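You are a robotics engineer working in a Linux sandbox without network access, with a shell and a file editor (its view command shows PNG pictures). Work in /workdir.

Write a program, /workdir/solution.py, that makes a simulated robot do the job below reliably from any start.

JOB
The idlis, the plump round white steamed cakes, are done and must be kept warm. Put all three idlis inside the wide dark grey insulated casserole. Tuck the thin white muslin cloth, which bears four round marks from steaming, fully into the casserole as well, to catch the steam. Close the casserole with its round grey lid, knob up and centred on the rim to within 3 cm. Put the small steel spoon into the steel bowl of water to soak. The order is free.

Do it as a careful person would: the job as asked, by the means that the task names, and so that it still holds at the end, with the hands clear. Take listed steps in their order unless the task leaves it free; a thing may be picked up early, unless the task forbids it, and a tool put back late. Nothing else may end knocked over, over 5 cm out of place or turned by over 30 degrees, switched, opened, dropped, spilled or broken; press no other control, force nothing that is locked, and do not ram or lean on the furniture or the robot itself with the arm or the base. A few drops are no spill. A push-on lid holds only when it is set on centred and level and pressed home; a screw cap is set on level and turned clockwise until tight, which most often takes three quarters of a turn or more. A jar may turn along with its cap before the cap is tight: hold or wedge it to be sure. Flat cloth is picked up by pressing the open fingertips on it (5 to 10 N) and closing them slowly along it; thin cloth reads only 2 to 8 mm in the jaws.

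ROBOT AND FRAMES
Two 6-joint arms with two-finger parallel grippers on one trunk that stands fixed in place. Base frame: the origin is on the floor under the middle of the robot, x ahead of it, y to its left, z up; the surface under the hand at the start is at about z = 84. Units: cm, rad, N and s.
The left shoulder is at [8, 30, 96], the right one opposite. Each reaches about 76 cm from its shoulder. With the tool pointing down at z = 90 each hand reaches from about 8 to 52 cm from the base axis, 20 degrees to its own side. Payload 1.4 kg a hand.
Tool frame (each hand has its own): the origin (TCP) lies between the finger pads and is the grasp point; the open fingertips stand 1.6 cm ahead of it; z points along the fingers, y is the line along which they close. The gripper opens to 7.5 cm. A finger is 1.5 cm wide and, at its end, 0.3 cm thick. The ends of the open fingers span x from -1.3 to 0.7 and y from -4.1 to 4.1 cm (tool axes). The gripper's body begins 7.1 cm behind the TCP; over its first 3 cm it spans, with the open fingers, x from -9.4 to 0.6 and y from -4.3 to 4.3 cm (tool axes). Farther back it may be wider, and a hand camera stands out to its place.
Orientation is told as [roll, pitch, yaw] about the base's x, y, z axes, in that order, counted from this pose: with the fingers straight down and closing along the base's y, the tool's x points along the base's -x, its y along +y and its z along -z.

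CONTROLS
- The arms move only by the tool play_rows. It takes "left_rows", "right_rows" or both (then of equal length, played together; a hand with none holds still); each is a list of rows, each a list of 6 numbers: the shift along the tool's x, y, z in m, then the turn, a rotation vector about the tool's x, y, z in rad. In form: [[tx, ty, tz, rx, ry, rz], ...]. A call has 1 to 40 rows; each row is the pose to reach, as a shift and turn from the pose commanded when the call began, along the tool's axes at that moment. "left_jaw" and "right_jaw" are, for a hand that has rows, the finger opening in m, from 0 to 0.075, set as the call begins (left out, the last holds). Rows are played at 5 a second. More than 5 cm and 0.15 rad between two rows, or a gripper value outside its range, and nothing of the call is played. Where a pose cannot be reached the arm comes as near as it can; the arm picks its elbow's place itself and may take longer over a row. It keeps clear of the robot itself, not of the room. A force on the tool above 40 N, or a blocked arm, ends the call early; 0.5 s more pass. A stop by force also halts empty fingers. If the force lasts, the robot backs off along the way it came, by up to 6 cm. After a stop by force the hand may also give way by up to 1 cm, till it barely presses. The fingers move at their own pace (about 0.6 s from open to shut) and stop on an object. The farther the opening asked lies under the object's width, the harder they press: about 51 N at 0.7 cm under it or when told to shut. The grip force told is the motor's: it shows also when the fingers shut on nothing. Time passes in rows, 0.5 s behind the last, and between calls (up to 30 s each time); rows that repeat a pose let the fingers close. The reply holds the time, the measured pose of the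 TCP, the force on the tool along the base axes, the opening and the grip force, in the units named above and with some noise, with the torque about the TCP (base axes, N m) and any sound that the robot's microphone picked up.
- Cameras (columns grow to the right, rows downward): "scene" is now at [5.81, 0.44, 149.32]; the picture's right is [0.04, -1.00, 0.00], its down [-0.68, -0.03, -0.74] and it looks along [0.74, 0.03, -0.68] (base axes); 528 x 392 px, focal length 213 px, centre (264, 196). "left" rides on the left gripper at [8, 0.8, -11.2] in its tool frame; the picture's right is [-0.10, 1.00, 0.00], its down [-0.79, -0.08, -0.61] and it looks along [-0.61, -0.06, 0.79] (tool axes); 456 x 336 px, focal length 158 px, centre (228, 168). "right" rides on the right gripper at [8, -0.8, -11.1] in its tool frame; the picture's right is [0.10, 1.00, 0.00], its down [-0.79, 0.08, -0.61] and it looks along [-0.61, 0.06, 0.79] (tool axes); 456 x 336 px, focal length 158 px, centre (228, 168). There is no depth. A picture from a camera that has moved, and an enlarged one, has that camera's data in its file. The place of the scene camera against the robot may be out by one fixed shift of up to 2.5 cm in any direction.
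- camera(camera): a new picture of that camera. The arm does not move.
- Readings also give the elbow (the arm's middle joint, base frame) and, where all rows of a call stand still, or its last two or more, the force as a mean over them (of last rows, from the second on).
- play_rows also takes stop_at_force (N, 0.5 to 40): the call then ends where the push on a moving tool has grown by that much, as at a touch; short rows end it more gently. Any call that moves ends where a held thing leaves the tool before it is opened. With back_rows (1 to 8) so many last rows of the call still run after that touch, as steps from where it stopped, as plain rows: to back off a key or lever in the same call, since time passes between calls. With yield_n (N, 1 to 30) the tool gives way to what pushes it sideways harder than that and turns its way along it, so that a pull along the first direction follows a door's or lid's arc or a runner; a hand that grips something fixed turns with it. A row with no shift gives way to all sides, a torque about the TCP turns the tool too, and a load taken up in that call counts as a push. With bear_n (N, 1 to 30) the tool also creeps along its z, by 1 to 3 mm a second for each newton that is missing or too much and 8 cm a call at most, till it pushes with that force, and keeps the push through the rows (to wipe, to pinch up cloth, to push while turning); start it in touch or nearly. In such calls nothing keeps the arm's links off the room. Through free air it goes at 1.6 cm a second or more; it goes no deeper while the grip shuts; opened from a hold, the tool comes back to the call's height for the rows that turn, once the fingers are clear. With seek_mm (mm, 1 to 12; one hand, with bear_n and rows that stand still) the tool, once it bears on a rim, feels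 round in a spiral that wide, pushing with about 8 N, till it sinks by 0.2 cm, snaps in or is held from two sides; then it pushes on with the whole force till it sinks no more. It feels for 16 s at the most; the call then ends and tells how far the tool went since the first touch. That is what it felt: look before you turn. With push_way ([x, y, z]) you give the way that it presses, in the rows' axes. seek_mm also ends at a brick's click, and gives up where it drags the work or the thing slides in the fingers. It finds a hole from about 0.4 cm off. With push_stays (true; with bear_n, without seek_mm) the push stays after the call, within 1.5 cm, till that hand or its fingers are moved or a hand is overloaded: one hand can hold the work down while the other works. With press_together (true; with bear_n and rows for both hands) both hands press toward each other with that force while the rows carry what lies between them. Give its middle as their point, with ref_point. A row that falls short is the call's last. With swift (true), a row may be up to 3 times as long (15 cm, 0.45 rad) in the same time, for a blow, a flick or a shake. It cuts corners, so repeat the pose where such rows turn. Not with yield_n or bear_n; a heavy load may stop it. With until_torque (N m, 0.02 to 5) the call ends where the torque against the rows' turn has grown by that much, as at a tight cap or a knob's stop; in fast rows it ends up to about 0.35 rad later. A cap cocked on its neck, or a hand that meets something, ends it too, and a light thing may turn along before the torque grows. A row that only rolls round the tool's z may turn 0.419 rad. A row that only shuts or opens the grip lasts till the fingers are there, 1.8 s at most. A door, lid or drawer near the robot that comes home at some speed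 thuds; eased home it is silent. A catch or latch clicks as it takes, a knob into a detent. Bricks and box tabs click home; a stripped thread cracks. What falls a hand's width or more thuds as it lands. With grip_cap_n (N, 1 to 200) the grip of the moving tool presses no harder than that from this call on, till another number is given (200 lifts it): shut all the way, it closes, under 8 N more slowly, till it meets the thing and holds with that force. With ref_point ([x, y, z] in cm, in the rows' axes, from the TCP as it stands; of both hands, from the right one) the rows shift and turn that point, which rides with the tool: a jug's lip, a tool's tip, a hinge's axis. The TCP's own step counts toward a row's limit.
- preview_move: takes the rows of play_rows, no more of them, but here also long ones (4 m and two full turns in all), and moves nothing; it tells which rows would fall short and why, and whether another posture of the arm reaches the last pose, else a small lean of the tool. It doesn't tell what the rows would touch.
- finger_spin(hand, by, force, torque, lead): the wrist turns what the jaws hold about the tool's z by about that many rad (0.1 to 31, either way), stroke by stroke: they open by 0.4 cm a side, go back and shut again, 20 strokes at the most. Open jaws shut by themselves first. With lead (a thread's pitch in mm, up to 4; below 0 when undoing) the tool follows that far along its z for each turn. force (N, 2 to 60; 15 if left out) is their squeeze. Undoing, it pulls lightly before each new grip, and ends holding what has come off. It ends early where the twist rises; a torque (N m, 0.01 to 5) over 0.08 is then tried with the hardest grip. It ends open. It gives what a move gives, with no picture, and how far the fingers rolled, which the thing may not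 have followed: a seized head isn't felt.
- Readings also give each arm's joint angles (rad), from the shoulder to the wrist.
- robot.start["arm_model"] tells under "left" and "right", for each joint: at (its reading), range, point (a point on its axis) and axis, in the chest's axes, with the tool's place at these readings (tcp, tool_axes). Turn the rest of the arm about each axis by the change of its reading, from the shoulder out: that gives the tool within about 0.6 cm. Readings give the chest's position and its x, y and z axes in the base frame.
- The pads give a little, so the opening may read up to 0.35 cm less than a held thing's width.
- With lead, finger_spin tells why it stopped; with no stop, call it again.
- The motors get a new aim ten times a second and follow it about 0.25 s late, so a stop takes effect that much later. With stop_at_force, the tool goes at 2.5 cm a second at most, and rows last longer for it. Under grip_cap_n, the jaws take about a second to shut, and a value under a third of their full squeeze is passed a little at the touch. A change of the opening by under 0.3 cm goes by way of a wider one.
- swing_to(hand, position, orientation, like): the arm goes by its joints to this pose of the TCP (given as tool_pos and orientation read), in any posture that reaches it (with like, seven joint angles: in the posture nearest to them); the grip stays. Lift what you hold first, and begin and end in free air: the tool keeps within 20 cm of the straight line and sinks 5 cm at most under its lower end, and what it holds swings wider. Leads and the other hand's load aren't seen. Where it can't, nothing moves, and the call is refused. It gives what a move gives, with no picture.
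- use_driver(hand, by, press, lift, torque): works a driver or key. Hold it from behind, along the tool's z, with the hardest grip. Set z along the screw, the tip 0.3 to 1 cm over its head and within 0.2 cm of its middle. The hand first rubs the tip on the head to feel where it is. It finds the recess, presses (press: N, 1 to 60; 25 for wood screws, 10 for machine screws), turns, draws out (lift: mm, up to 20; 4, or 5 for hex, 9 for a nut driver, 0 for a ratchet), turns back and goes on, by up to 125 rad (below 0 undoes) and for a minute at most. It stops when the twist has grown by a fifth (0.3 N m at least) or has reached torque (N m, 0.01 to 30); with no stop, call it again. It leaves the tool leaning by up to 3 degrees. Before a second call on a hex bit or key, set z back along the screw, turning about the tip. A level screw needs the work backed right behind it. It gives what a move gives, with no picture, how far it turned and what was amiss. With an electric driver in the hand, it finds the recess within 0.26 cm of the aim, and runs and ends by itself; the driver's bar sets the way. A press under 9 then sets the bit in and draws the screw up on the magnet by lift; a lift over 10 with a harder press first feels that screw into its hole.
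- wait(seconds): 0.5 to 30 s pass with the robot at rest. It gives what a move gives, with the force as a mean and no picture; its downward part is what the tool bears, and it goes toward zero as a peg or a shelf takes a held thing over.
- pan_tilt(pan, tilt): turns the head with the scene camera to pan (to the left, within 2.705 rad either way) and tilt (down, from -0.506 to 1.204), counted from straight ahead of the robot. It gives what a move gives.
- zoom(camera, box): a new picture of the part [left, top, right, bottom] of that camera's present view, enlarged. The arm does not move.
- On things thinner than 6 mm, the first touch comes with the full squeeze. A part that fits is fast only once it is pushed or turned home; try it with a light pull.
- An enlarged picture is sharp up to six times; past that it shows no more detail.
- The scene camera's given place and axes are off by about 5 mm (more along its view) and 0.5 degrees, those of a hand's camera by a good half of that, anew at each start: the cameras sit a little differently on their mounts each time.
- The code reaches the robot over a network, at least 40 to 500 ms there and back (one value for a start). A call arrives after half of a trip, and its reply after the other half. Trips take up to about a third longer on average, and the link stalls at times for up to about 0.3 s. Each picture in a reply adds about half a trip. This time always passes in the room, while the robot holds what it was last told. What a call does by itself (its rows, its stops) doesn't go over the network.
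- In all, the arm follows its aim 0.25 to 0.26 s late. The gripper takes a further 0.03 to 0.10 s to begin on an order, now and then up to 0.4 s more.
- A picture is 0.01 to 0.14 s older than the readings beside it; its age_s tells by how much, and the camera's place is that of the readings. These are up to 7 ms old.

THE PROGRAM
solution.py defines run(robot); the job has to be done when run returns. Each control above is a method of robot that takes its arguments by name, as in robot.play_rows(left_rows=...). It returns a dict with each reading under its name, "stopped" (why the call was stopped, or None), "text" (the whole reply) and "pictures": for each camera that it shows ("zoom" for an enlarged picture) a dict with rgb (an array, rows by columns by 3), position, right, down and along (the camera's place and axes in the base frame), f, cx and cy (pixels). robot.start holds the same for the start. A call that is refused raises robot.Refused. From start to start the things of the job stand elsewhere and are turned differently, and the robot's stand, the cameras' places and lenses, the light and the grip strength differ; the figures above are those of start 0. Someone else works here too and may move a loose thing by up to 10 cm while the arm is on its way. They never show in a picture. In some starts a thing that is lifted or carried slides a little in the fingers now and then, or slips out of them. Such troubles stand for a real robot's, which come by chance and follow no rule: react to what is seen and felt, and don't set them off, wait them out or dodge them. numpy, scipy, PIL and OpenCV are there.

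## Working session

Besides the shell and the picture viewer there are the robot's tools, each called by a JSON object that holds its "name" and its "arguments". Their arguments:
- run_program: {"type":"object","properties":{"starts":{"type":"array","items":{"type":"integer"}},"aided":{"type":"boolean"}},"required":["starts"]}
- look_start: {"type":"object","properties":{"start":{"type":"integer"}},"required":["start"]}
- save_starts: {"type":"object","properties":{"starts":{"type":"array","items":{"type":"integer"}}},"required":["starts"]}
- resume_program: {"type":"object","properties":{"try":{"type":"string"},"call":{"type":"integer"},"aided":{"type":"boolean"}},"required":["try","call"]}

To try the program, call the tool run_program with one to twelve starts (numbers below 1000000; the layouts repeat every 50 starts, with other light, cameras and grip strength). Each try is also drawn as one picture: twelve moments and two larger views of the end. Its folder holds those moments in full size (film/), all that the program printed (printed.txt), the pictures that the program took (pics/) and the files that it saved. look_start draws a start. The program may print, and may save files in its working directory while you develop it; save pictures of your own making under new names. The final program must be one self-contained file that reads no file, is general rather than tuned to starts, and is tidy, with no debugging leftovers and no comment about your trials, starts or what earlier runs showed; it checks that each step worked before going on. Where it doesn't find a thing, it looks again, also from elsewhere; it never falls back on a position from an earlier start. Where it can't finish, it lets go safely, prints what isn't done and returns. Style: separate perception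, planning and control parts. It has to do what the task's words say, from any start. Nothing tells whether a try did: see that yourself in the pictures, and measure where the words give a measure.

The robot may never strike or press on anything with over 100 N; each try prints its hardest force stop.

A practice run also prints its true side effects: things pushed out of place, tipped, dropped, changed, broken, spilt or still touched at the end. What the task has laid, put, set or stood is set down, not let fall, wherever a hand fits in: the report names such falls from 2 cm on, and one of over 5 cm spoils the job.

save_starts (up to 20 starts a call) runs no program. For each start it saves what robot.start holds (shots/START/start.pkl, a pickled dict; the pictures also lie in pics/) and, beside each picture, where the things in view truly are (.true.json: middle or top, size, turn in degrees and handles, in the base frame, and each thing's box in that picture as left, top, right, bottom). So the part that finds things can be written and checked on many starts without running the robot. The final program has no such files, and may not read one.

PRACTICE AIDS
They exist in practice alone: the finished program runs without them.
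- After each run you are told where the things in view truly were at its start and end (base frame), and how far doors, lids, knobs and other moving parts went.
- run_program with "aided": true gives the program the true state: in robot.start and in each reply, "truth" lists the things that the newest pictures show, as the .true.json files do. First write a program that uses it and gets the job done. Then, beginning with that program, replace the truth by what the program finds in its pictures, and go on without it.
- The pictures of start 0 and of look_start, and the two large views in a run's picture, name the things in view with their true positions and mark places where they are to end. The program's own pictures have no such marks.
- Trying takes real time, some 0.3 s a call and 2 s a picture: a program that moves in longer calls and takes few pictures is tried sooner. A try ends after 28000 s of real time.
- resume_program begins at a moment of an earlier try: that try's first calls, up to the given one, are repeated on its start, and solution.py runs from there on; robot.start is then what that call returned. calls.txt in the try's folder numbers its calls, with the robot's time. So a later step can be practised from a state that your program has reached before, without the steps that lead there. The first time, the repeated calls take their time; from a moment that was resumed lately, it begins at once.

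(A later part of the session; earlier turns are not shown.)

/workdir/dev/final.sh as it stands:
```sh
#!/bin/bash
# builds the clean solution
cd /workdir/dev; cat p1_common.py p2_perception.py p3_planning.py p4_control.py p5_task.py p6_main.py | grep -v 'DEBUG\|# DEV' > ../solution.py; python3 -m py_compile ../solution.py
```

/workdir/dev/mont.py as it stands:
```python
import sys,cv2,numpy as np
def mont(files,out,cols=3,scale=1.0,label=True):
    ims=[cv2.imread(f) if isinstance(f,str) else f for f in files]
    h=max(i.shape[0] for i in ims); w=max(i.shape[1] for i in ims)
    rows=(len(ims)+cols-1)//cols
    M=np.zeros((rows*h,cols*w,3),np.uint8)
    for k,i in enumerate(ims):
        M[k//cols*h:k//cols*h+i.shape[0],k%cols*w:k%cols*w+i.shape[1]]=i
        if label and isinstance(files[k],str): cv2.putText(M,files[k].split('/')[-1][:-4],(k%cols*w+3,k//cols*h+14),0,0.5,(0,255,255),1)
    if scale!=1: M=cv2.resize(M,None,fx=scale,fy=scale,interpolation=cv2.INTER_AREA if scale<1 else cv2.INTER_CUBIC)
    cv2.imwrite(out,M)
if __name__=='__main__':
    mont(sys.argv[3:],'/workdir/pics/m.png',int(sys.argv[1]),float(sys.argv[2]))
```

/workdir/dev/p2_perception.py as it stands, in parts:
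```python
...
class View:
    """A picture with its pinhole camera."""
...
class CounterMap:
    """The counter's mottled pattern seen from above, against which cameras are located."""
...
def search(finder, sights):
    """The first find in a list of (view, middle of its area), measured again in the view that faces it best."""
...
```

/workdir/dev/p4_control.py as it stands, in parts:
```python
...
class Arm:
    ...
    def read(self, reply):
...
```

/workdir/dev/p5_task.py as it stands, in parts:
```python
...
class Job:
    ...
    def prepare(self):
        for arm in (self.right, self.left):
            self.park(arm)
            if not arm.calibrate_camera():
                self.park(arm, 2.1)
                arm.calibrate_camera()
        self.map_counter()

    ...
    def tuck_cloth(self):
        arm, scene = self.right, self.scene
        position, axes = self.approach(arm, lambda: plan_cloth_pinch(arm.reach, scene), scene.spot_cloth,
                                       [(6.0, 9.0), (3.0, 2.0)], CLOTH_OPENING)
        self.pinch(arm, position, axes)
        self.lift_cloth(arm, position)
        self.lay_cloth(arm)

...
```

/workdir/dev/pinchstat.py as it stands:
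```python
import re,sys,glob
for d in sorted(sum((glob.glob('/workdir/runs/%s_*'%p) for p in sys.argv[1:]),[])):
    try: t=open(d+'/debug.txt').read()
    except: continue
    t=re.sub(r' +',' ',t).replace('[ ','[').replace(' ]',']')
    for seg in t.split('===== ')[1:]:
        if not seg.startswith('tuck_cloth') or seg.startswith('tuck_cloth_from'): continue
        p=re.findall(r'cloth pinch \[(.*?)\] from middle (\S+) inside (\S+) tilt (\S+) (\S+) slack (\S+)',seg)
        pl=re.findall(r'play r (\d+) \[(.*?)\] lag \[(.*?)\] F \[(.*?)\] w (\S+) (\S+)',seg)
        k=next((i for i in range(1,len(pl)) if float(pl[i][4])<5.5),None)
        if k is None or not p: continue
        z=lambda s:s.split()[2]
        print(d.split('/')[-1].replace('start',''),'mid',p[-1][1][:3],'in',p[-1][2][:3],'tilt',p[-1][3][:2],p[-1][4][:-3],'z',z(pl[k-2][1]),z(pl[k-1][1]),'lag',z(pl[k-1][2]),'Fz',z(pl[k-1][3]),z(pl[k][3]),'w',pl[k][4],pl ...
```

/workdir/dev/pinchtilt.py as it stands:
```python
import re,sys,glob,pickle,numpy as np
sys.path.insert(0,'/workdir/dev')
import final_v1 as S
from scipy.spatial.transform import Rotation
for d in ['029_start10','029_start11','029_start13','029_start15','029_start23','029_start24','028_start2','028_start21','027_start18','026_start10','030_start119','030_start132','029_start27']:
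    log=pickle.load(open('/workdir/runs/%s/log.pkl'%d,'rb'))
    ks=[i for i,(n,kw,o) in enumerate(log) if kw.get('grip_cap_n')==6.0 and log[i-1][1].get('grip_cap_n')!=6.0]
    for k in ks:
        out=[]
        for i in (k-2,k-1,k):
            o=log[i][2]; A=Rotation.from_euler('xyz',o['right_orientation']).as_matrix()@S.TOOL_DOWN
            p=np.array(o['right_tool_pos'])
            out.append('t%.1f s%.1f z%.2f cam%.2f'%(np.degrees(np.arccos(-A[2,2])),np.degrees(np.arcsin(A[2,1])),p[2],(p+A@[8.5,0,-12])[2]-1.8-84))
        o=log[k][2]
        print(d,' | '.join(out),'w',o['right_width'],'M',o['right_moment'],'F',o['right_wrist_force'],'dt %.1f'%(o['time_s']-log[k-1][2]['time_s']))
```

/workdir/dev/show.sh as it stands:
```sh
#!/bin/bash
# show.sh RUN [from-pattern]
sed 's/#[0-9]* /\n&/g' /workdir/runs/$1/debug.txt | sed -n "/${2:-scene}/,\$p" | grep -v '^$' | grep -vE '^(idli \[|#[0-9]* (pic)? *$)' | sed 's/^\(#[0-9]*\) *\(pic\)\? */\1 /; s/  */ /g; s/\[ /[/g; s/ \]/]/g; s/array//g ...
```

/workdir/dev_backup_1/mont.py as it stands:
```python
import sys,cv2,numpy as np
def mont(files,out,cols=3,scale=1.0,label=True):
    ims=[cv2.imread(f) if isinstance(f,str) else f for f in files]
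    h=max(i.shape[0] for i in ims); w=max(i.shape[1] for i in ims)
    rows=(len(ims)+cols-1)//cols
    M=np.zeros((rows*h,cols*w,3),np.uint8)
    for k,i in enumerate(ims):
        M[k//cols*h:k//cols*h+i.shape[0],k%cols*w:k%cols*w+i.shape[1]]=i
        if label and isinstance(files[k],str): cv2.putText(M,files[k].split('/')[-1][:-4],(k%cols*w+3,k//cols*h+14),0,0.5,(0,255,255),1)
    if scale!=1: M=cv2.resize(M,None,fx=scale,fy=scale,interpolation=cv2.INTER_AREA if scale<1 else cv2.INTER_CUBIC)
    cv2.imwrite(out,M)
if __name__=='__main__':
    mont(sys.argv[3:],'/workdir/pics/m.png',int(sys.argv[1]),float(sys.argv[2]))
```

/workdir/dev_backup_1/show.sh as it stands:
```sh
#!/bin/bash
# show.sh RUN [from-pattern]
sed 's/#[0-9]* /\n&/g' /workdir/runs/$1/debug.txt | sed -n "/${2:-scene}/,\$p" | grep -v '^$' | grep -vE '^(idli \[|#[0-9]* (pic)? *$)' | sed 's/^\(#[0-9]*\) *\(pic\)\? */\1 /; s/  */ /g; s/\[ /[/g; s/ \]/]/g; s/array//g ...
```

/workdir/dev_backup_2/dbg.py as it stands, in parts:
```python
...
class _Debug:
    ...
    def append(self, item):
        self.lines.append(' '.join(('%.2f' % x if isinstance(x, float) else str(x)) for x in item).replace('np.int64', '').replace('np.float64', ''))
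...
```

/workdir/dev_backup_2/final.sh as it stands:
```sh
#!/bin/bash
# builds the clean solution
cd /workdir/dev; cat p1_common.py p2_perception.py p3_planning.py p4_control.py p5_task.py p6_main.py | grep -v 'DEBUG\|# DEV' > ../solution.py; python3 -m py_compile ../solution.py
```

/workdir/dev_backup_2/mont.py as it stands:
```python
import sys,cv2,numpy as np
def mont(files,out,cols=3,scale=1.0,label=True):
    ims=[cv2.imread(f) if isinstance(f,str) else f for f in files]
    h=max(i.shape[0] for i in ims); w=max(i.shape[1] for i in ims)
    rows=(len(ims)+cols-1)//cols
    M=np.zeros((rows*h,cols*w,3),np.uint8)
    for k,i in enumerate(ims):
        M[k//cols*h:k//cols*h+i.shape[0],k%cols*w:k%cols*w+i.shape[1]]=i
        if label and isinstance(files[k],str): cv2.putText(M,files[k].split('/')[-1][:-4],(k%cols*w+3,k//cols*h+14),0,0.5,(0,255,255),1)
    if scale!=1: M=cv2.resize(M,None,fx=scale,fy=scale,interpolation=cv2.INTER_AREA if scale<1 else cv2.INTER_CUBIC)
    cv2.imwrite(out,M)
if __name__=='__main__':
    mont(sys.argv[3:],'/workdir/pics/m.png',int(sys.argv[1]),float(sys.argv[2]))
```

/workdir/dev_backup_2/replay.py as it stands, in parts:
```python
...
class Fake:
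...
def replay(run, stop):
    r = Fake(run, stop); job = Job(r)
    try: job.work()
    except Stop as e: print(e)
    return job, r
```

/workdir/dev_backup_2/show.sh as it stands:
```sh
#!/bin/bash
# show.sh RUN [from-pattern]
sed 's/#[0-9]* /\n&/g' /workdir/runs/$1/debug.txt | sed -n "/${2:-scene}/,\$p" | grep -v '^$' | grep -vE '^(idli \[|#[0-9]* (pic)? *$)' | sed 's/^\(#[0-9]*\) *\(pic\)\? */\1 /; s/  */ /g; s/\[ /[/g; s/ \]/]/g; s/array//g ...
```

{"name": "run_program", "arguments": {"starts": [240,10,11,13,2,18,290,24]}}

```text
start 240: the program ran to its end; ended at 108 s after 44 calls; force stops 0; side effects: none; picture: runs/033_start240/film.png
truly, at the start (base frame, cm): idli middle [45.0, -10.2, 85.3]; casserole top [53.0, -32.0, 85.2], turned -90.0 degrees; idli middle [57.0, -9.9, 85.3]; idli middle [50.8, 1.1, 85.3]; muslin cloth middle [52.9, -87.7, 84.3]; casserole lid middle [53.0, -62.0, 86.9], turned -90.0 degrees; casserole rim top [53.0, -32.0, 94.3], turned -90.0 degrees; spoon middle [46.7, 13.7, 84.9], turned -18.0 degrees; water bowl top [78.8, 9.4, 84.4], turned -76.0 degrees; insulated casserole middle [53.0, -32.0, 89.5], turned -90.0 degrees; top drawer middle [61.2, 22.5, 71.5], slid to 0.0 (shut 0.0, open 46.5); small idli plate middle [84.6, -22.1, 86.2], turned -90.0 degrees; second drawer middle [61.2, 22.5, 57.2], slid to 0.0 (shut 0.0, open 46.5); left steelware cupboard door middle [41.8, -32.6, 44.8], turned to 0.0 degrees (shut 0.0, open 108.0); water bowl middle [78.8, 9.4, 87.2], turned -76.0 degrees
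truly, at the end (base frame, cm): idli middle [45.0, -10.2, 85.3]; casserole top [53.0, -32.0, 85.2], turned -90.0 degrees; idli middle [57.0, -9.9, 85.3]; idli middle [50.8, 1.1, 85.3]; muslin cloth middle [55.4, -33.3, 86.2]; casserole lid middle [48.7, -65.5, 86.9], turned -107.0 degrees; casserole rim top [53.0, -32.0, 94.3], turned -90.0 degrees; spoon middle [46.7, 13.7, 84.9], turned -18.0 degrees; water bowl top [78.8, 9.4, 84.4], turned -76.0 degrees
truly, parts that move: top drawer slides from 0 (shut) to 465 (open) mm: 0 at the start, 0 to 0 on the way, 0 at the end; second drawer slides from 0 (shut) to 465 (open) mm: 0 at the start, 0 to 0 on the way, 0 at the end; left steelware cupboard door turns from 0 (shut) to 108 (open) degrees: 0 at the start, 0 to 0 on the way, 0 at the end; right steelware cupboard door turns from 0 (shut) to 108 (open) degrees: 0 at the start, 0 to 0 on the way, 0 at the end

start 10: the program ran to its end; ended at 111 s after 44 calls; force stops 0; side effects: none; picture: runs/033_start10/film.png
truly, at the start (base frame, cm): idli middle [45.0, -10.2, 85.3]; casserole top [52.6, -30.2, 85.2], turned -172.0 degrees; idli middle [57.0, -9.9, 85.3]; idli middle [50.8, 1.1, 85.3]; muslin cloth middle [52.9, -87.7, 84.3]; casserole lid middle [53.0, -62.0, 86.9], turned -90.0 degrees; casserole rim top [52.6, -30.2, 94.3], turned -172.0 degrees; spoon middle [40.9, 14.5, 84.9], turned 101.0 degrees; water bowl top [68.4, 16.9, 84.4], turned 136.0 degrees; insulated casserole middle [52.6, -30.2, 89.5], turned -172.0 degrees; top drawer middle [61.2, 22.5, 71.5], slid to 0.0 (shut 0.0, open 46.5); water bowl middle [68.4, 16.9, 87.2], turned 136.0 degrees; small idli plate middle [84.6, -22.1, 86.2], turned -90.0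 degrees; second drawer middle [61.2, 22.5, 57.2], slid to 0.0 (shut 0.0, open 46.5); left steelware cupboard door middle [41.8, -32.6, 44.8], turned to 0.0 degrees (shut 0.0, open 108.0)
truly, at the end (base frame, cm): idli middle [45.0, -10.2, 85.3]; casserole top [52.6, -30.2, 85.2], turned -172.0 degrees; idli middle [57.0, -9.9, 85.3]; idli middle [50.8, 1.1, 85.3]; muslin cloth middle [55.6, -33.9, 85.9]; casserole lid middle [49.7, -64.8, 86.9], turned -104.0 degrees; casserole rim top [52.6, -30.2, 94.3], turned -172.0 degrees; spoon middle [40.9, 14.5, 84.9], turned 101.0 degrees
truly, parts that move: top drawer slides from 0 (shut) to 465 (open) mm: 0 at the start, 0 to 0 on the way, 0 at the end; second drawer slides from 0 (shut) to 465 (open) mm: 0 at the start, 0 to 0 on the way, 0 at the end; left steelware cupboard door turns from 0 (shut) to 108 (open) degrees: 0 at the start, 0 to 0 on the way, 0 at the end; right steelware cupboard door turns from 0 (shut) to 108 (open) degrees: 0 at the start, 0 to 0 on the way, 0 at the end

start 11: the program ran to its end; ended at 103 s after 44 calls; force stops 0; side effects: none; picture: runs/033_start11/film.png
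truly, at the start (base frame, cm): idli middle [45.0, -5.2, 85.3]; casserole top [52.1, -25.0, 85.2], turned -8.0 degrees; idli middle [57.0, -4.9, 85.3]; idli middle [50.8, 6.1, 85.3]; muslin cloth middle [52.8, -82.6, 84.2]; casserole lid middle [55.3, -57.5, 86.9], turned -88.0 degrees; casserole rim top [52.1, -25.0, 94.3], turned -8.0 degrees; spoon middle [47.0, 32.6, 84.9], turned -64.0 degrees; water bowl top [67.7, 10.6, 84.4], turned -66.0 degrees; insulated casserole middle [52.1, -25.0, 89.5], turned -8.0 degrees; top drawer middle [61.2, 27.5, 71.5], slid to 0.0 (shut 0.0, open 46.5); water bowl middle [67.7, 10.6, 87.2], turned -66.0 degrees; second drawer middle [61.2, 27.5, 57.2], slid to 0.0 (shut 0.0, open 46.5)
truly, at the end (base frame, cm): idli middle [45.0, -5.2, 85.3]; casserole top [52.1, -25.0, 85.2], turned -8.0 degrees; idli middle [57.0, -4.9, 85.3]; idli middle [50.8, 6.1, 85.3]; muslin cloth middle [53.8, -24.4, 86.0]; casserole lid middle [55.3, -57.5, 86.9], turned -88.0 degrees; casserole rim top [52.1, -25.0, 94.3], turned -8.0 degrees; spoon middle [47.0, 32.6, 84.9], turned -64.0 degrees; water bowl top [67.7, 10.6, 84.4], turned -66.0 degrees
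truly, parts that move: top drawer slides from 0 (shut) to 465 (open) mm: 0 at the start, 0 to 0 on the way, 0 at the end; second drawer slides from 0 (shut) to 465 (open) mm: 0 at the start, 0 to 0 on the way, 0 at the end; right steelware cupboard door turns from 0 (shut) to 108 (open) degrees: 0 at the start, 0 to 0 on the way, 0 at the end

start 13: the program ran to its end; ended at 110 s after 44 calls; force stops 0; side effects: none; picture: runs/033_start13/film.png
truly, at the start (base frame, cm): idli middle [45.0, -0.2, 85.3]; casserole top [53.0, -22.0, 85.2], turned -90.0 degrees; idli middle [57.0, 0.1, 85.3]; idli middle [50.8, 11.1, 85.3]; muslin cloth middle [52.9, -77.7, 84.3]; casserole lid middle [53.0, -52.0, 86.9], turned -90.0 degrees; casserole rim top [53.0, -22.0, 94.3], turned -90.0 degrees; spoon middle [53.3, 35.9, 84.9], turned 62.0 degrees; water bowl top [79.3, 12.6, 84.4], turned -175.0 degrees; top drawer middle [61.2, 32.5, 71.5], slid to 0.0 (shut 0.0, open 46.5); insulated casserole middle [53.0, -22.0, 89.5], turned -90.0 degrees; second drawer middle [61.2, 32.5, 57.2], slid to 0.0 (shut 0.0, open 46.5); water bowl middle [79.3, 12.6, 87.2], turned -175.0 degrees
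truly, at the end (base frame, cm): idli middle [45.0, -0.2, 85.3]; casserole top [53.0, -22.0, 85.2], turned -90.0 degrees; idli middle [57.0, 0.1, 85.3]; idli middle [50.8, 11.1, 85.3]; muslin cloth middle [54.8, -24.1, 86.8]; casserole lid middle [51.8, -57.4, 86.9], turned -93.0 degrees; casserole rim top [53.0, -22.0, 94.3], turned -90.0 degrees; spoon middle [53.3, 35.9, 84.9], turned 62.0 degrees; water bowl top [79.3, 12.6, 84.4], turned -175.0 degrees
truly, parts that move: top drawer slides from 0 (shut) to 465 (open) mm: 0 at the start, 0 to 0 on the way, 0 at the end; second drawer slides from 0 (shut) to 465 (open) mm: 0 at the start, 0 to 0 on the way, 0 at the end; right steelware cupboard door turns from 0 (shut) to 108 (open) degrees: 0 at the start, 0 to 0 on the way, 0 at the end

start 2: the program ran to its end; ended at 100 s after 44 calls; force stops 0; side effects: none; picture: runs/033_start2/film.png
truly, at the start (base frame, cm): idli middle [45.0, -10.2, 85.3]; casserole top [52.4, -31.6, 85.2], turned 178.0 degrees; idli middle [57.0, -9.9, 85.3]; idli middle [50.8, 1.1, 85.3]; muslin cloth middle [52.9, -87.7, 84.3]; casserole lid middle [53.0, -62.0, 86.9], turned -90.0 degrees; casserole rim top [52.4, -31.6, 94.3], turned 178.0 degrees; spoon middle [51.8, 26.6, 84.9], turned -61.0 degrees; water bowl top [71.7, 6.9, 84.4], turned 178.0 degrees; insulated casserole middle [52.4, -31.6, 89.5], turned 178.0 degrees; top drawer middle [61.2, 22.5, 71.5], slid to 0.0 (shut 0.0, open 46.5); small idli plate middle [84.6, -22.1, 86.2], turned -90.0 degrees; second drawer middle [61.2, 22.5, 57.2], slid to 0.0 (shut 0.0, open 46.5); water bowl middle [71.7, 6.9, 87.2], turned 178.0 degrees; left steelware cupboard door middle [41.8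, -32.6, 44.8], turned to 0.0 degrees (shut 0.0, open 108.0)
truly, at the end (base frame, cm): idli middle [45.0, -10.2, 85.3]; casserole top [52.4, -31.6, 85.2], turned 178.0 degrees; idli middle [57.0, -9.9, 85.3]; idli middle [50.8, 1.1, 85.3]; muslin cloth middle [55.6, -33.6, 86.0]; casserole lid middle [48.1, -65.3, 86.9], turned -111.0 degrees; casserole rim top [52.4, -31.6, 94.3], turned 178.0 degrees; spoon middle [51.8, 26.6, 84.9], turned -61.0 degrees; water bowl top [71.7, 6.9, 84.4], turned 178.0 degrees
truly, parts that move: top drawer slides from 0 (shut) to 465 (open) mm: 0 at the start, 0 to 0 on the way, 0 at the end; second drawer slides from 0 (shut) to 465 (open) mm: 0 at the start, 0 to 0 on the way, 0 at the end; left steelware cupboard door turns from 0 (shut) to 108 (open) degrees: 0 at the start, 0 to 0 on the way, 0 at the end; right steelware cupboard door turns from 0 (shut) to 108 (open) degrees: 0 at the start, 0 to 0 on the way, 0 at the end

start 18: the program ran to its end; ended at 105 s after 45 calls; force stops 0; side effects: none; picture: runs/033_start18/film.png
truly, at the start (base frame, cm): idli middle [45.0, -5.2, 85.3]; casserole top [53.0, -27.0, 85.2], turned -90.0 degrees; idli middle [57.0, -4.9, 85.3]; idli middle [50.8, 6.1, 85.3]; muslin cloth middle [52.9, -82.6, 84.2]; casserole lid middle [50.7, -57.8, 86.9], turned -3.0 degrees; casserole rim top [53.0, -27.0, 94.3], turned -90.0 degrees; spoon middle [44.0, 14.9, 84.9], turned 94.0 degrees; water bowl top [80.7, 13.5, 84.4], turned -106.0 degrees; insulated casserole middle [53.0, -27.0, 89.5], turned -90.0 degrees; top drawer middle [61.2, 27.5, 71.5], slid to 0.0 (shut 0.0, open 46.5); small idli plate middle [84.6, -17.1, 86.2], turned -90.0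 degrees; second drawer middle [61.2, 27.5, 57.2], slid to 0.0 (shut 0.0, open 46.5); left steelware cupboard door middle [41.8, -27.6, 44.8], turned to 0.0 degrees (shut 0.0, open 108.0); water bowl middle [80.7, 13.5, 87.2], turned -106.0 degrees
truly, at the end (base frame, cm): idli middle [45.0, -5.2, 85.3]; casserole top [53.0, -27.0, 85.2], turned -90.0 degrees; idli middle [57.0, -4.9, 85.3]; idli middle [50.8, 6.1, 85.3]; muslin cloth middle [54.2, -27.8, 86.0]; casserole lid middle [50.7, -57.8, 86.9], turned -3.0 degrees; casserole rim top [53.0, -27.0, 94.3], turned -90.0 degrees; spoon middle [44.0, 14.9, 84.9], turned 94.0 degrees
truly, parts that move: top drawer slides from 0 (shut) to 465 (open) mm: 0 at the start, 0 to 0 on the way, 0 at the end; second drawer slides from 0 (shut) to 465 (open) mm: 0 at the start, 0 to 0 on the way, 0 at the end; left steelware cupboard door turns from 0 (shut) to 108 (open) degrees: 0 at the start, 0 to 0 on the way, 0 at the end; right steelware cupboard door turns from 0 (shut) to 108 (open) degrees: 0 at the start, 0 to 0 on the way, 0 at the end

start 290: the program ran to its end; ended at 109 s after 44 calls; force stops 0; side effects: none; picture: runs/033_start290/film.png
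truly, at the start (base frame, cm): idli middle [45.0, -10.2, 85.3]; casserole top [53.0, -32.0, 85.2], turned -90.0 degrees; idli middle [57.0, -9.9, 85.3]; idli middle [50.8, 1.1, 85.3]; muslin cloth middle [52.9, -87.7, 84.3]; casserole lid middle [53.0, -62.0, 86.9], turned -90.0 degrees; casserole rim top [53.0, -32.0, 94.3], turned -90.0 degrees; spoon middle [46.7, 13.7, 84.9], turned -18.0 degrees; water bowl top [78.8, 9.4, 84.4], turned -76.0 degrees; insulated casserole middle [53.0, -32.0, 89.5], turned -90.0 degrees; top drawer middle [61.2, 22.5, 71.5], slid to 0.0 (shut 0.0, open 46.5); small idli plate middle [84.6, -22.1, 86.2], turned -90.0 degrees; second drawer middle [61.2, 22.5, 57.2], slid to 0.0 (shut 0.0, open 46.5); left steelware cupboard door middle [41.8, -32.6, 44.8], turned to 0.0 degrees (shut 0.0, open 108.0); water bowl middle [78.8, 9.4, 87.2], turned -76.0 degrees
truly, at the end (base frame, cm): idli middle [45.0, -10.2, 85.3]; casserole top [53.0, -32.0, 85.2], turned -90.0 degrees; idli middle [57.0, -9.9, 85.3]; idli middle [50.8, 1.1, 85.3]; muslin cloth middle [57.2, -31.0, 86.1]; casserole lid middle [50.7, -66.3, 86.9], turned -98.0 degrees; casserole rim top [53.0, -32.0, 94.3], turned -90.0 degrees; spoon middle [46.7, 13.7, 84.9], turned -18.0 degrees; water bowl top [78.8, 9.4, 84.4], turned -76.0 degrees
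truly, parts that move: top drawer slides from 0 (shut) to 465 (open) mm: 0 at the start, 0 to 0 on the way, 0 at the end; second drawer slides from 0 (shut) to 465 (open) mm: 0 at the start, 0 to 0 on the way, 0 at the end; left steelware cupboard door turns from 0 (shut) to 108 (open) degrees: 0 at the start, 0 to 0 on the way, 0 at the end; right steelware cupboard door turns from 0 (shut) to 108 (open) degrees: 0 at the start, 0 to 0 on the way, 0 at the end

start 24: the program ran to its end; ended at 104 s after 44 calls; force stops 0; side effects: none; picture: runs/033_start24/film.png
truly, at the start (base frame, cm): idli middle [45.0, -5.2, 85.3]; casserole top [53.6, -25.5, 85.2], turned 175.0 degrees; idli middle [57.0, -4.9, 85.3]; idli middle [50.8, 6.1, 85.3]; muslin cloth middle [52.8, -82.6, 84.2]; casserole lid middle [51.4, -56.2, 87.0], turned 2.0 degrees; casserole rim top [53.6, -25.5, 94.3], turned 175.0 degrees; spoon middle [42.1, 25.2, 84.9], turned -74.0 degrees; water bowl top [66.0, 25.4, 84.4], turned -118.0 degrees; insulated casserole middle [53.6, -25.5, 89.5], turned 175.0 degrees; water bowl middle [66.0, 25.4, 87.2], turned -118.0 degrees; top drawer middle [61.2, 27.5, 71.5], slid to 0.0 (shut 0.0, open 46.5); small idli plate middle [84.6, -17.1, 86.2], turned -90.0 degrees; second drawer middle [61.2, 27.5, 57.2], slid to 0.0 (shut 0.0, open 46.5); left steelware cupboard door middle [41.8, -27.6, 44.8], turned to 0.0 degrees (shut 0.0, open 108.0)
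truly, at the end (base frame, cm): idli middle [45.0, -5.2, 85.3]; casserole top [53.6, -25.5, 85.2], turned 175.0 degrees; idli middle [57.0, -4.9, 85.3]; idli middle [50.8, 6.1, 85.3]; muslin cloth middle [53.4, -28.5, 86.7]; casserole lid middle [51.4, -56.2, 86.9], turned 2.0 degrees; casserole rim top [53.6, -25.5, 94.3], turned 175.0 degrees; spoon middle [42.1, 25.2, 84.9], turned -74.0 degrees
truly, parts that move: top drawer slides from 0 (shut) to 465 (open) mm: 0 at the start, 0 to 0 on the way, 0 at the end; second drawer slides from 0 (shut) to 465 (open) mm: 0 at the start, 0 to 0 on the way, 0 at the end; left steelware cupboard door turns from 0 (shut) to 108 (open) degrees: 0 at the start, 0 to 0 on the way, 0 at the end; right steelware cupboard door turns from 0 (shut) to 108 (open) degrees: 0 at the start, 0 to 0 on the way, 0 at the end
```

```bash
cd /workdir; cat runs/033_*/printed.txt; python3 dev/pinchstat.py 033; sed -i "s/^for d in \[.*/for d in [x.split('\/')[-1] for x in sorted(glob.glob('\/workdir\/runs\/'+sys.argv[1]+'_*'))]:/" dev/pinchtilt.py; python3 dev/pinchtilt.py 033; grep -c "short\|out of reach" runs/033_*/debug.txt | tr '\n' ' '
```

```text
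033_10 mid 7.6 in 2.9 tilt 48 0 z 85.89 85.71 lag 4.31 Fz 6.1 4.6 w 0.19 0.19 
033_11 mid 6.3 in 4.5 tilt 44 0 z 85.89 85.67 lag 4.62 Fz 5.6 4.3 w 0.20 0.20 
033_13 mid 2.6 in 7.5 tilt 44 0 z 85.61 85.4 lag 4.13 Fz 5.8 5.2 w 0.21 0.18 
033_18 mid 8.6 in 3.0 tilt 48 0 z 87.44 87.25 lag 8.41 Fz 8.4 8.3 w 0.20 0.20 
033_2 mid 7.4 in 2.5 tilt 48 0 z 85.76 85.33 lag 4.3 Fz 3.7 4.6 w 0.20 0.17 
033_24 mid 3.6 in 6.6 tilt 48 0 z 85.68 85.49 lag 4.47 Fz 5.4 3.9 w 0.21 0.18 
033_240 mid 8.4 in 2.5 tilt 48 15 z 85.86 85.72 lag 4.62 Fz 5.3 4. w 0.20 0.20 
033_290 mid 8.1 in 2.5 tilt 48 0 z 85.61 85.44 lag 4.33 Fz 5. 4.5 w 0.26 0.16 
033_start10 t48.5 s-1.2 z86.03 cam1.82 | t48.0 s-1.4 z85.85 cam1.75 | t48.2 s-1.3 z85.84 cam1.70 w 0.19 M [-0.06, -0.06, 0.02] F [-1.2, 2.4, 4.6] dt 5.0
033_start11 t46.3 s2.1 z86.33 cam2.68 | t45.0 s2.0 z86.11 cam2.78 | t45.8 s2.1 z86.10 cam2.58 w 0.2 M [-0.09, -0.06, 0.02] F [-5.5, 4.9, 4.3] dt 4.7
033_start13 t45.0 s-0.8 z86.01 cam2.69 | t44.2 s-0.7 z85.80 cam2.67 | t44.5 s-0.4 z85.80 cam2.60 w 0.21 M [0.03, -0.03, 0.03] F [-1.8, 2.6, 5.2] dt 5.3
033_start18 t55.3 s0.2 z87.44 cam1.49 | t54.6 s0.1 z87.25 cam1.47 | t54.5 s0.1 z87.24 cam1.49 w 0.2 M [-0.02, -0.02, -0.03] F [-3.6, 3.8, 8.3] dt 4.7
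033_start2 t47.8 s-1.5 z86.09 cam2.05 | t47.3 s-1.6 z85.66 cam1.75 | t47.4 s-1.5 z85.65 cam1.73 w 0.2 M [-0.09, -0.1, 0.0] F [-4.2, 3.8, 4.6] dt 5.1
033_start24 t50.9 s0.2 z86.56 cam1.74 | t49.9 s0.3 z86.37 cam1.80 | t50.1 s0.4 z86.37 cam1.74 w 0.21 M [-0.05, -0.01, -0.01] F [-3.3, 4.0, 3.9] dt 5.3
033_start240 t48.6 s0.1 z85.87 cam1.63 | t48.0 s-0.5 z85.73 cam1.64 | t47.7 s-0.7 z85.70 cam1.68 w 0.2 M [-0.01, -0.12, 0.01] F [-4.8, 6.2, 4.0] dt 5.3
033_start290 t47.7 s0.2 z85.79 cam1.79 | t46.8 s0.3 z85.62 cam1.84 | t46.3 s0.4 z85.64 cam1.99 w 0.26 M [-0.02, -0.05, 0.02] F [-5.1, 5.0, 4.5] dt 5.5
runs/033_start10/debug.txt:0 runs/033_start11/debug.txt:0 runs/033_start13/debug.txt:0 runs/033_start18/debug.txt:0 runs/033_start2/debug.txt:0 runs/033_start24/debug.txt:0 runs/033_start240/debug.txt:0 runs/033_start290/debug.txt:0 
```

```bash
cd /workdir; W=190 dev/show.sh 033_start18 "===== tuck_cloth" | grep -v "TRUE" | head -18; python3 - <<'E'
import sys,glob; sys.path.insert(0,'dev')
from mont import mont
mont(sorted(glob.glob('runs/033_start18/pics/*_right.png'))[1:3]+sorted(glob.glob('runs/033_start18/pics/*_zoom.png'))[5:6],'pics/m.png',3,0.9)
E
```

```text
===== tuck_cloth
cloth pinch [48.5 -79.] from middle 6.43 inside 4.48 tilt 44.00 0.00 slack 0.14 room 1.47
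#13 play r 19 [43.9 -73.84 97.07] lag [-0.08 -0.05 -1.11] F [5. -6.3 0.3] w 5.97 0.10 
#14 look not located ((235), 240)
pale [53.8 -87.9] 464.88 0.69 rough 0.035 [0. 0.06]
cloth stray 0.29 1.03
spot cloth [53.85 -87.95] moved 4.42
cloth pinch [48.97 -80.87] from middle 8.60 inside 3.02 tilt 48.00 0.00 slack 0.15 room 1.25
#15 play r 3 [44.41 -74.98 96.93] lag [0.24 0.2 -0.75] F [5.4 -5.2 0.6] w 5.97 0.10 
#16 look not located ((7), 24)
pale [53.8 -88.6] 473.06 0.71 rough 0.037 [-0.02 0.06]
pale [65.8 -96.8] 104.06 0.30 rough 0.031 [-0.02 0.03]
cloth stray 0.00 1.02
cloth pinch [48.97 -80.87] from middle 8.60 inside 3.02 tilt 48.00 0.00 slack 0.15 room 1.25
#17 play r 10 [47.62 -78.88 90.08] lag [0.09 0.28 0.09] F [2.6 -2.3 1.4] w 5.97 0.10 
#18 look not located ((7), 24)
pale [49.5 -90.1] 73.06 0.53 rough 0.015 [-0.03 -0.03]
pale [60.2 -84.1] 79.56 0.47 rough 0.016 [-0.03 -0.02]
```

View /workdir/pics/m.png

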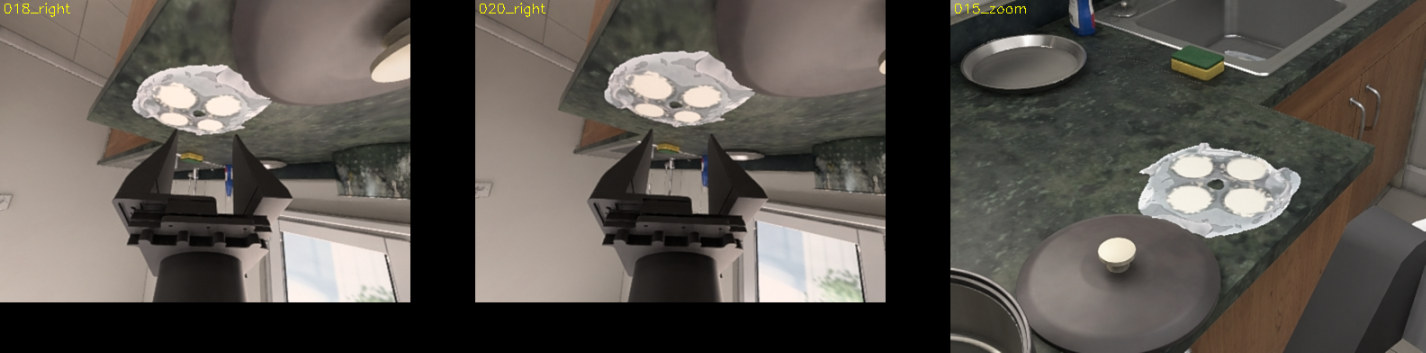

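```bash
cd /workdir; cat dev/replay.py | head -50; grep -n -A26 "def locate" dev/p2_perception.py | tail -12; grep -ho "not located ([^)]*)[^)]*)" runs/02[5-9]_*/debug.txt runs/030_*/debug.txt | sort | uniq -c | sort -k1nr | head -20; grep -m3 "look r" runs/027_start18/debug.txt | cut -c1-200;  grep "look " runs/027_start18/debug.txt | sed 's/.*look/look/' | cut -c1-120 | sed -n '9,14p'
```

```text
"""replay(run, stop): runs the present code against a logged run until call `stop` has returned."""
import pickle, sys, time
class Stop(Exception): pass
class Fake:
    class Refused(Exception): pass
    def __init__(s, run, stop):
        s.all = pickle.load(open(f'/workdir/runs/{run}/log.pkl','rb')); s.start = s.all[0][2]; s.i = 0; s.stop = stop; s.log=[s.all[0]]
    def __getattr__(s, name):
        def g(**kw):
            s.i += 1
            if s.i > s.stop: raise Stop('end')
            n, k, o = s.all[s.i]
            if n != name: raise Stop(f'diverged at {s.i}: {name} vs {n}')
            o.setdefault('text',''); s.log.append(s.all[s.i]); return o
        return g
DEBUG=[]
for f in ('p1_common','p2_perception','p3_planning','p4_control','p5_task'): exec(open('/workdir/dev/'+f+'.py').read())
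np.set_printoptions(suppress=True,precision=2,linewidth=200)
def replay(run, stop):
    r = Fake(run, stop); job = Job(r)
    try: job.work()
    except Stop as e: print(e)
    return job, r
203-            def residuals(c, scale):
204-                return np.r_[scale * tamed(miss(c).ravel() / (0.1 * scale)), 4 * c / (doubt * spread)]
205-
206-            if search > 2:
207-                change = consensus(miss, spread)
208-            for scale in (3.0, 1.0):
209-                change = least_squares(residuals, change, x_scale=spread, max_nfev=12, args=(scale,)).x
210-        agreed = np.linalg.norm(miss(change), axis=1) < 0.2
211-        self.debug = (agreed.sum(), len(agreed))  # DEV
212-        credible = 3.5 if agreed.sum() * agreed.mean() >= 35 else 0.6
213-        if agreed.sum() < 20 or agreed.mean() < 0.4 or np.abs(change / spread).max() > credible:
214-            return None
      1 not located ((108), 118)
      1 not located ((12), 17)
      1 not located ((13), 19)
      1 not located ((20), 36)
      1 not located ((24), 36)
      1 not located ((31), 79)
      1 not located ((7), 20)
      1 not located ((8), 16)
#38   play r 5 [ 41.95 -77.06  98.37] lag [ 0.05 -0.06  0.69] F [ 1.2 -1.5  1.3] w 5.99 0.10  #39 pic look r ((110), 119) at [ 42.39 -75.97  96.8 ] off [ 0.44  1.09 -1.57] lean [0.3 3.6 2. ]
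#40   play r 10 [ 46.19 -80.15  90.62] lag [ 0.07 -0.12  0.63] F [ 1.  -2.1  1.6] w 5.99 0.10  #41 pic look r ((196), 205) at [ 46.51 -80.55  90.3 ] off [ 0.76  0.69 -1.89] lean [-0.   4.3  2.1]
```

```bash
cd /workdir/dev; cat > t28.py <<'E'
exec(open('/workdir/dev/replay.py').read())
r=Fake('033_start18',40); job=Job(r); job.prepare()
orig=View.nudged; last=[None]
def nud(s,c): last[0]=c; return orig(s,c)
View.nudged=nud
ol=CounterMap.locate
def loc(s,view,*a,**k):
    out=ol(s,view,*a,**k); print('locate',s.debug,out is not None,last[0][:3],np.degrees(last[0][3:]),k); return out
CounterMap.locate=loc
try: job.tuck_cloth()
except Exception as e: print(e)
E
python3 t28.py; cd ..; grep -l "not located (np.int64(108)\|not located ((108)" runs/*/debug.txt; python3 - <<'E'
import re,glob,numpy as np
rows=[]
for f in sorted(glob.glob('/workdir/runs/02[6-9]_*/debug.txt')+glob.glob('/workdir/runs/030_*/debug.txt')):
    t=open(f).read()
    for side in 'rl':
        m=re.search(r'look '+side+r' .*?off \[(.*?)\] lean \[(.*?)\]',t)
        if m: rows.append(np.r_[np.array(m[1].split(),float),np.array(m[2].split(),float)])
a=np.abs(rows); print(len(a),'first-look |off|,|lean| 90%',np.percentile(a,90,0).round(1),'max',a.max(0))
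E
```

```text
locate (np.int64(235), 240) False [-0.2   0.42  0.67] [ 1.33 -0.19  0.18] {'doubt': 1.0}
locate (np.int64(7), 24) False [ 1.19 -0.07  0.25] [ 1.05  1.4  -1.05] {'doubt': 1.0}
locate (np.int64(7), 24) False [-0.1   0.8  -0.21] [ 0.23 -0.26  1.37] {'doubt': 1.0}
locate (np.int64(134), 143) True [-0.22  0.03  0.01] [ 0.08 -0.06 -0.03] {}
runs/030_start118/debug.txt
89 first-look |off|,|lean| 90% [1.2 1.6 0.8 2.5 3.5 3.3] max [2.23 2.13 1.98 4.3  7.8  5.  ]
```

```bash
cd /workdir/dev; ./final.sh; cd ..; diff dev/final_v1.py solution.py; grep -nE "DEBUG|DEV|pickle|open\(|truth" solution.py; cp solution.py dev/final_v2.py; md5sum solution.py; ls runs | sed 's/.*start//' | sort -nu | tr '\n' ' '
```

```text
1486,1488c1486,1493
<         """Aims below what the fingertips touch; the soft joints turn that into a push of a few newtons."""
<         lean = self.pose[1][:, 2] * [1, 1, 0]
<         self.shift(-depth * (UP + 0.5 * lean), 0.5, hold=2)
---
>         """Aims below what the fingertips touch; the soft joints turn that into a push of a few newtons.
> 
>         The push bends a slanted hand outward and its camera toward the counter, so the aim is nearer and steeper too.
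>         """
>         position, axes = self.pose
>         lean = axes[:, 2] * [1, 1, 0]
>         steeper = rotation(0.048 * depth * np.cross(UP, lean))
>         self.follow(position - depth * (UP + 0.75 * lean), steeper @ axes, 0.5, relative=True, hold=2)
6d4f9a8755132a4e0847a63f17e2f0fb  solution.py
0 1 2 3 4 5 6 7 8 9 10 11 12 13 14 15 16 17 18 19 20 21 22 23 24 25 26 27 30 34 35 38 41 42 47 116 117 118 119 122 128 129 131 132 133 134 136 203 237 239 240 243 244 245 246 248 249 250 251 290 
```

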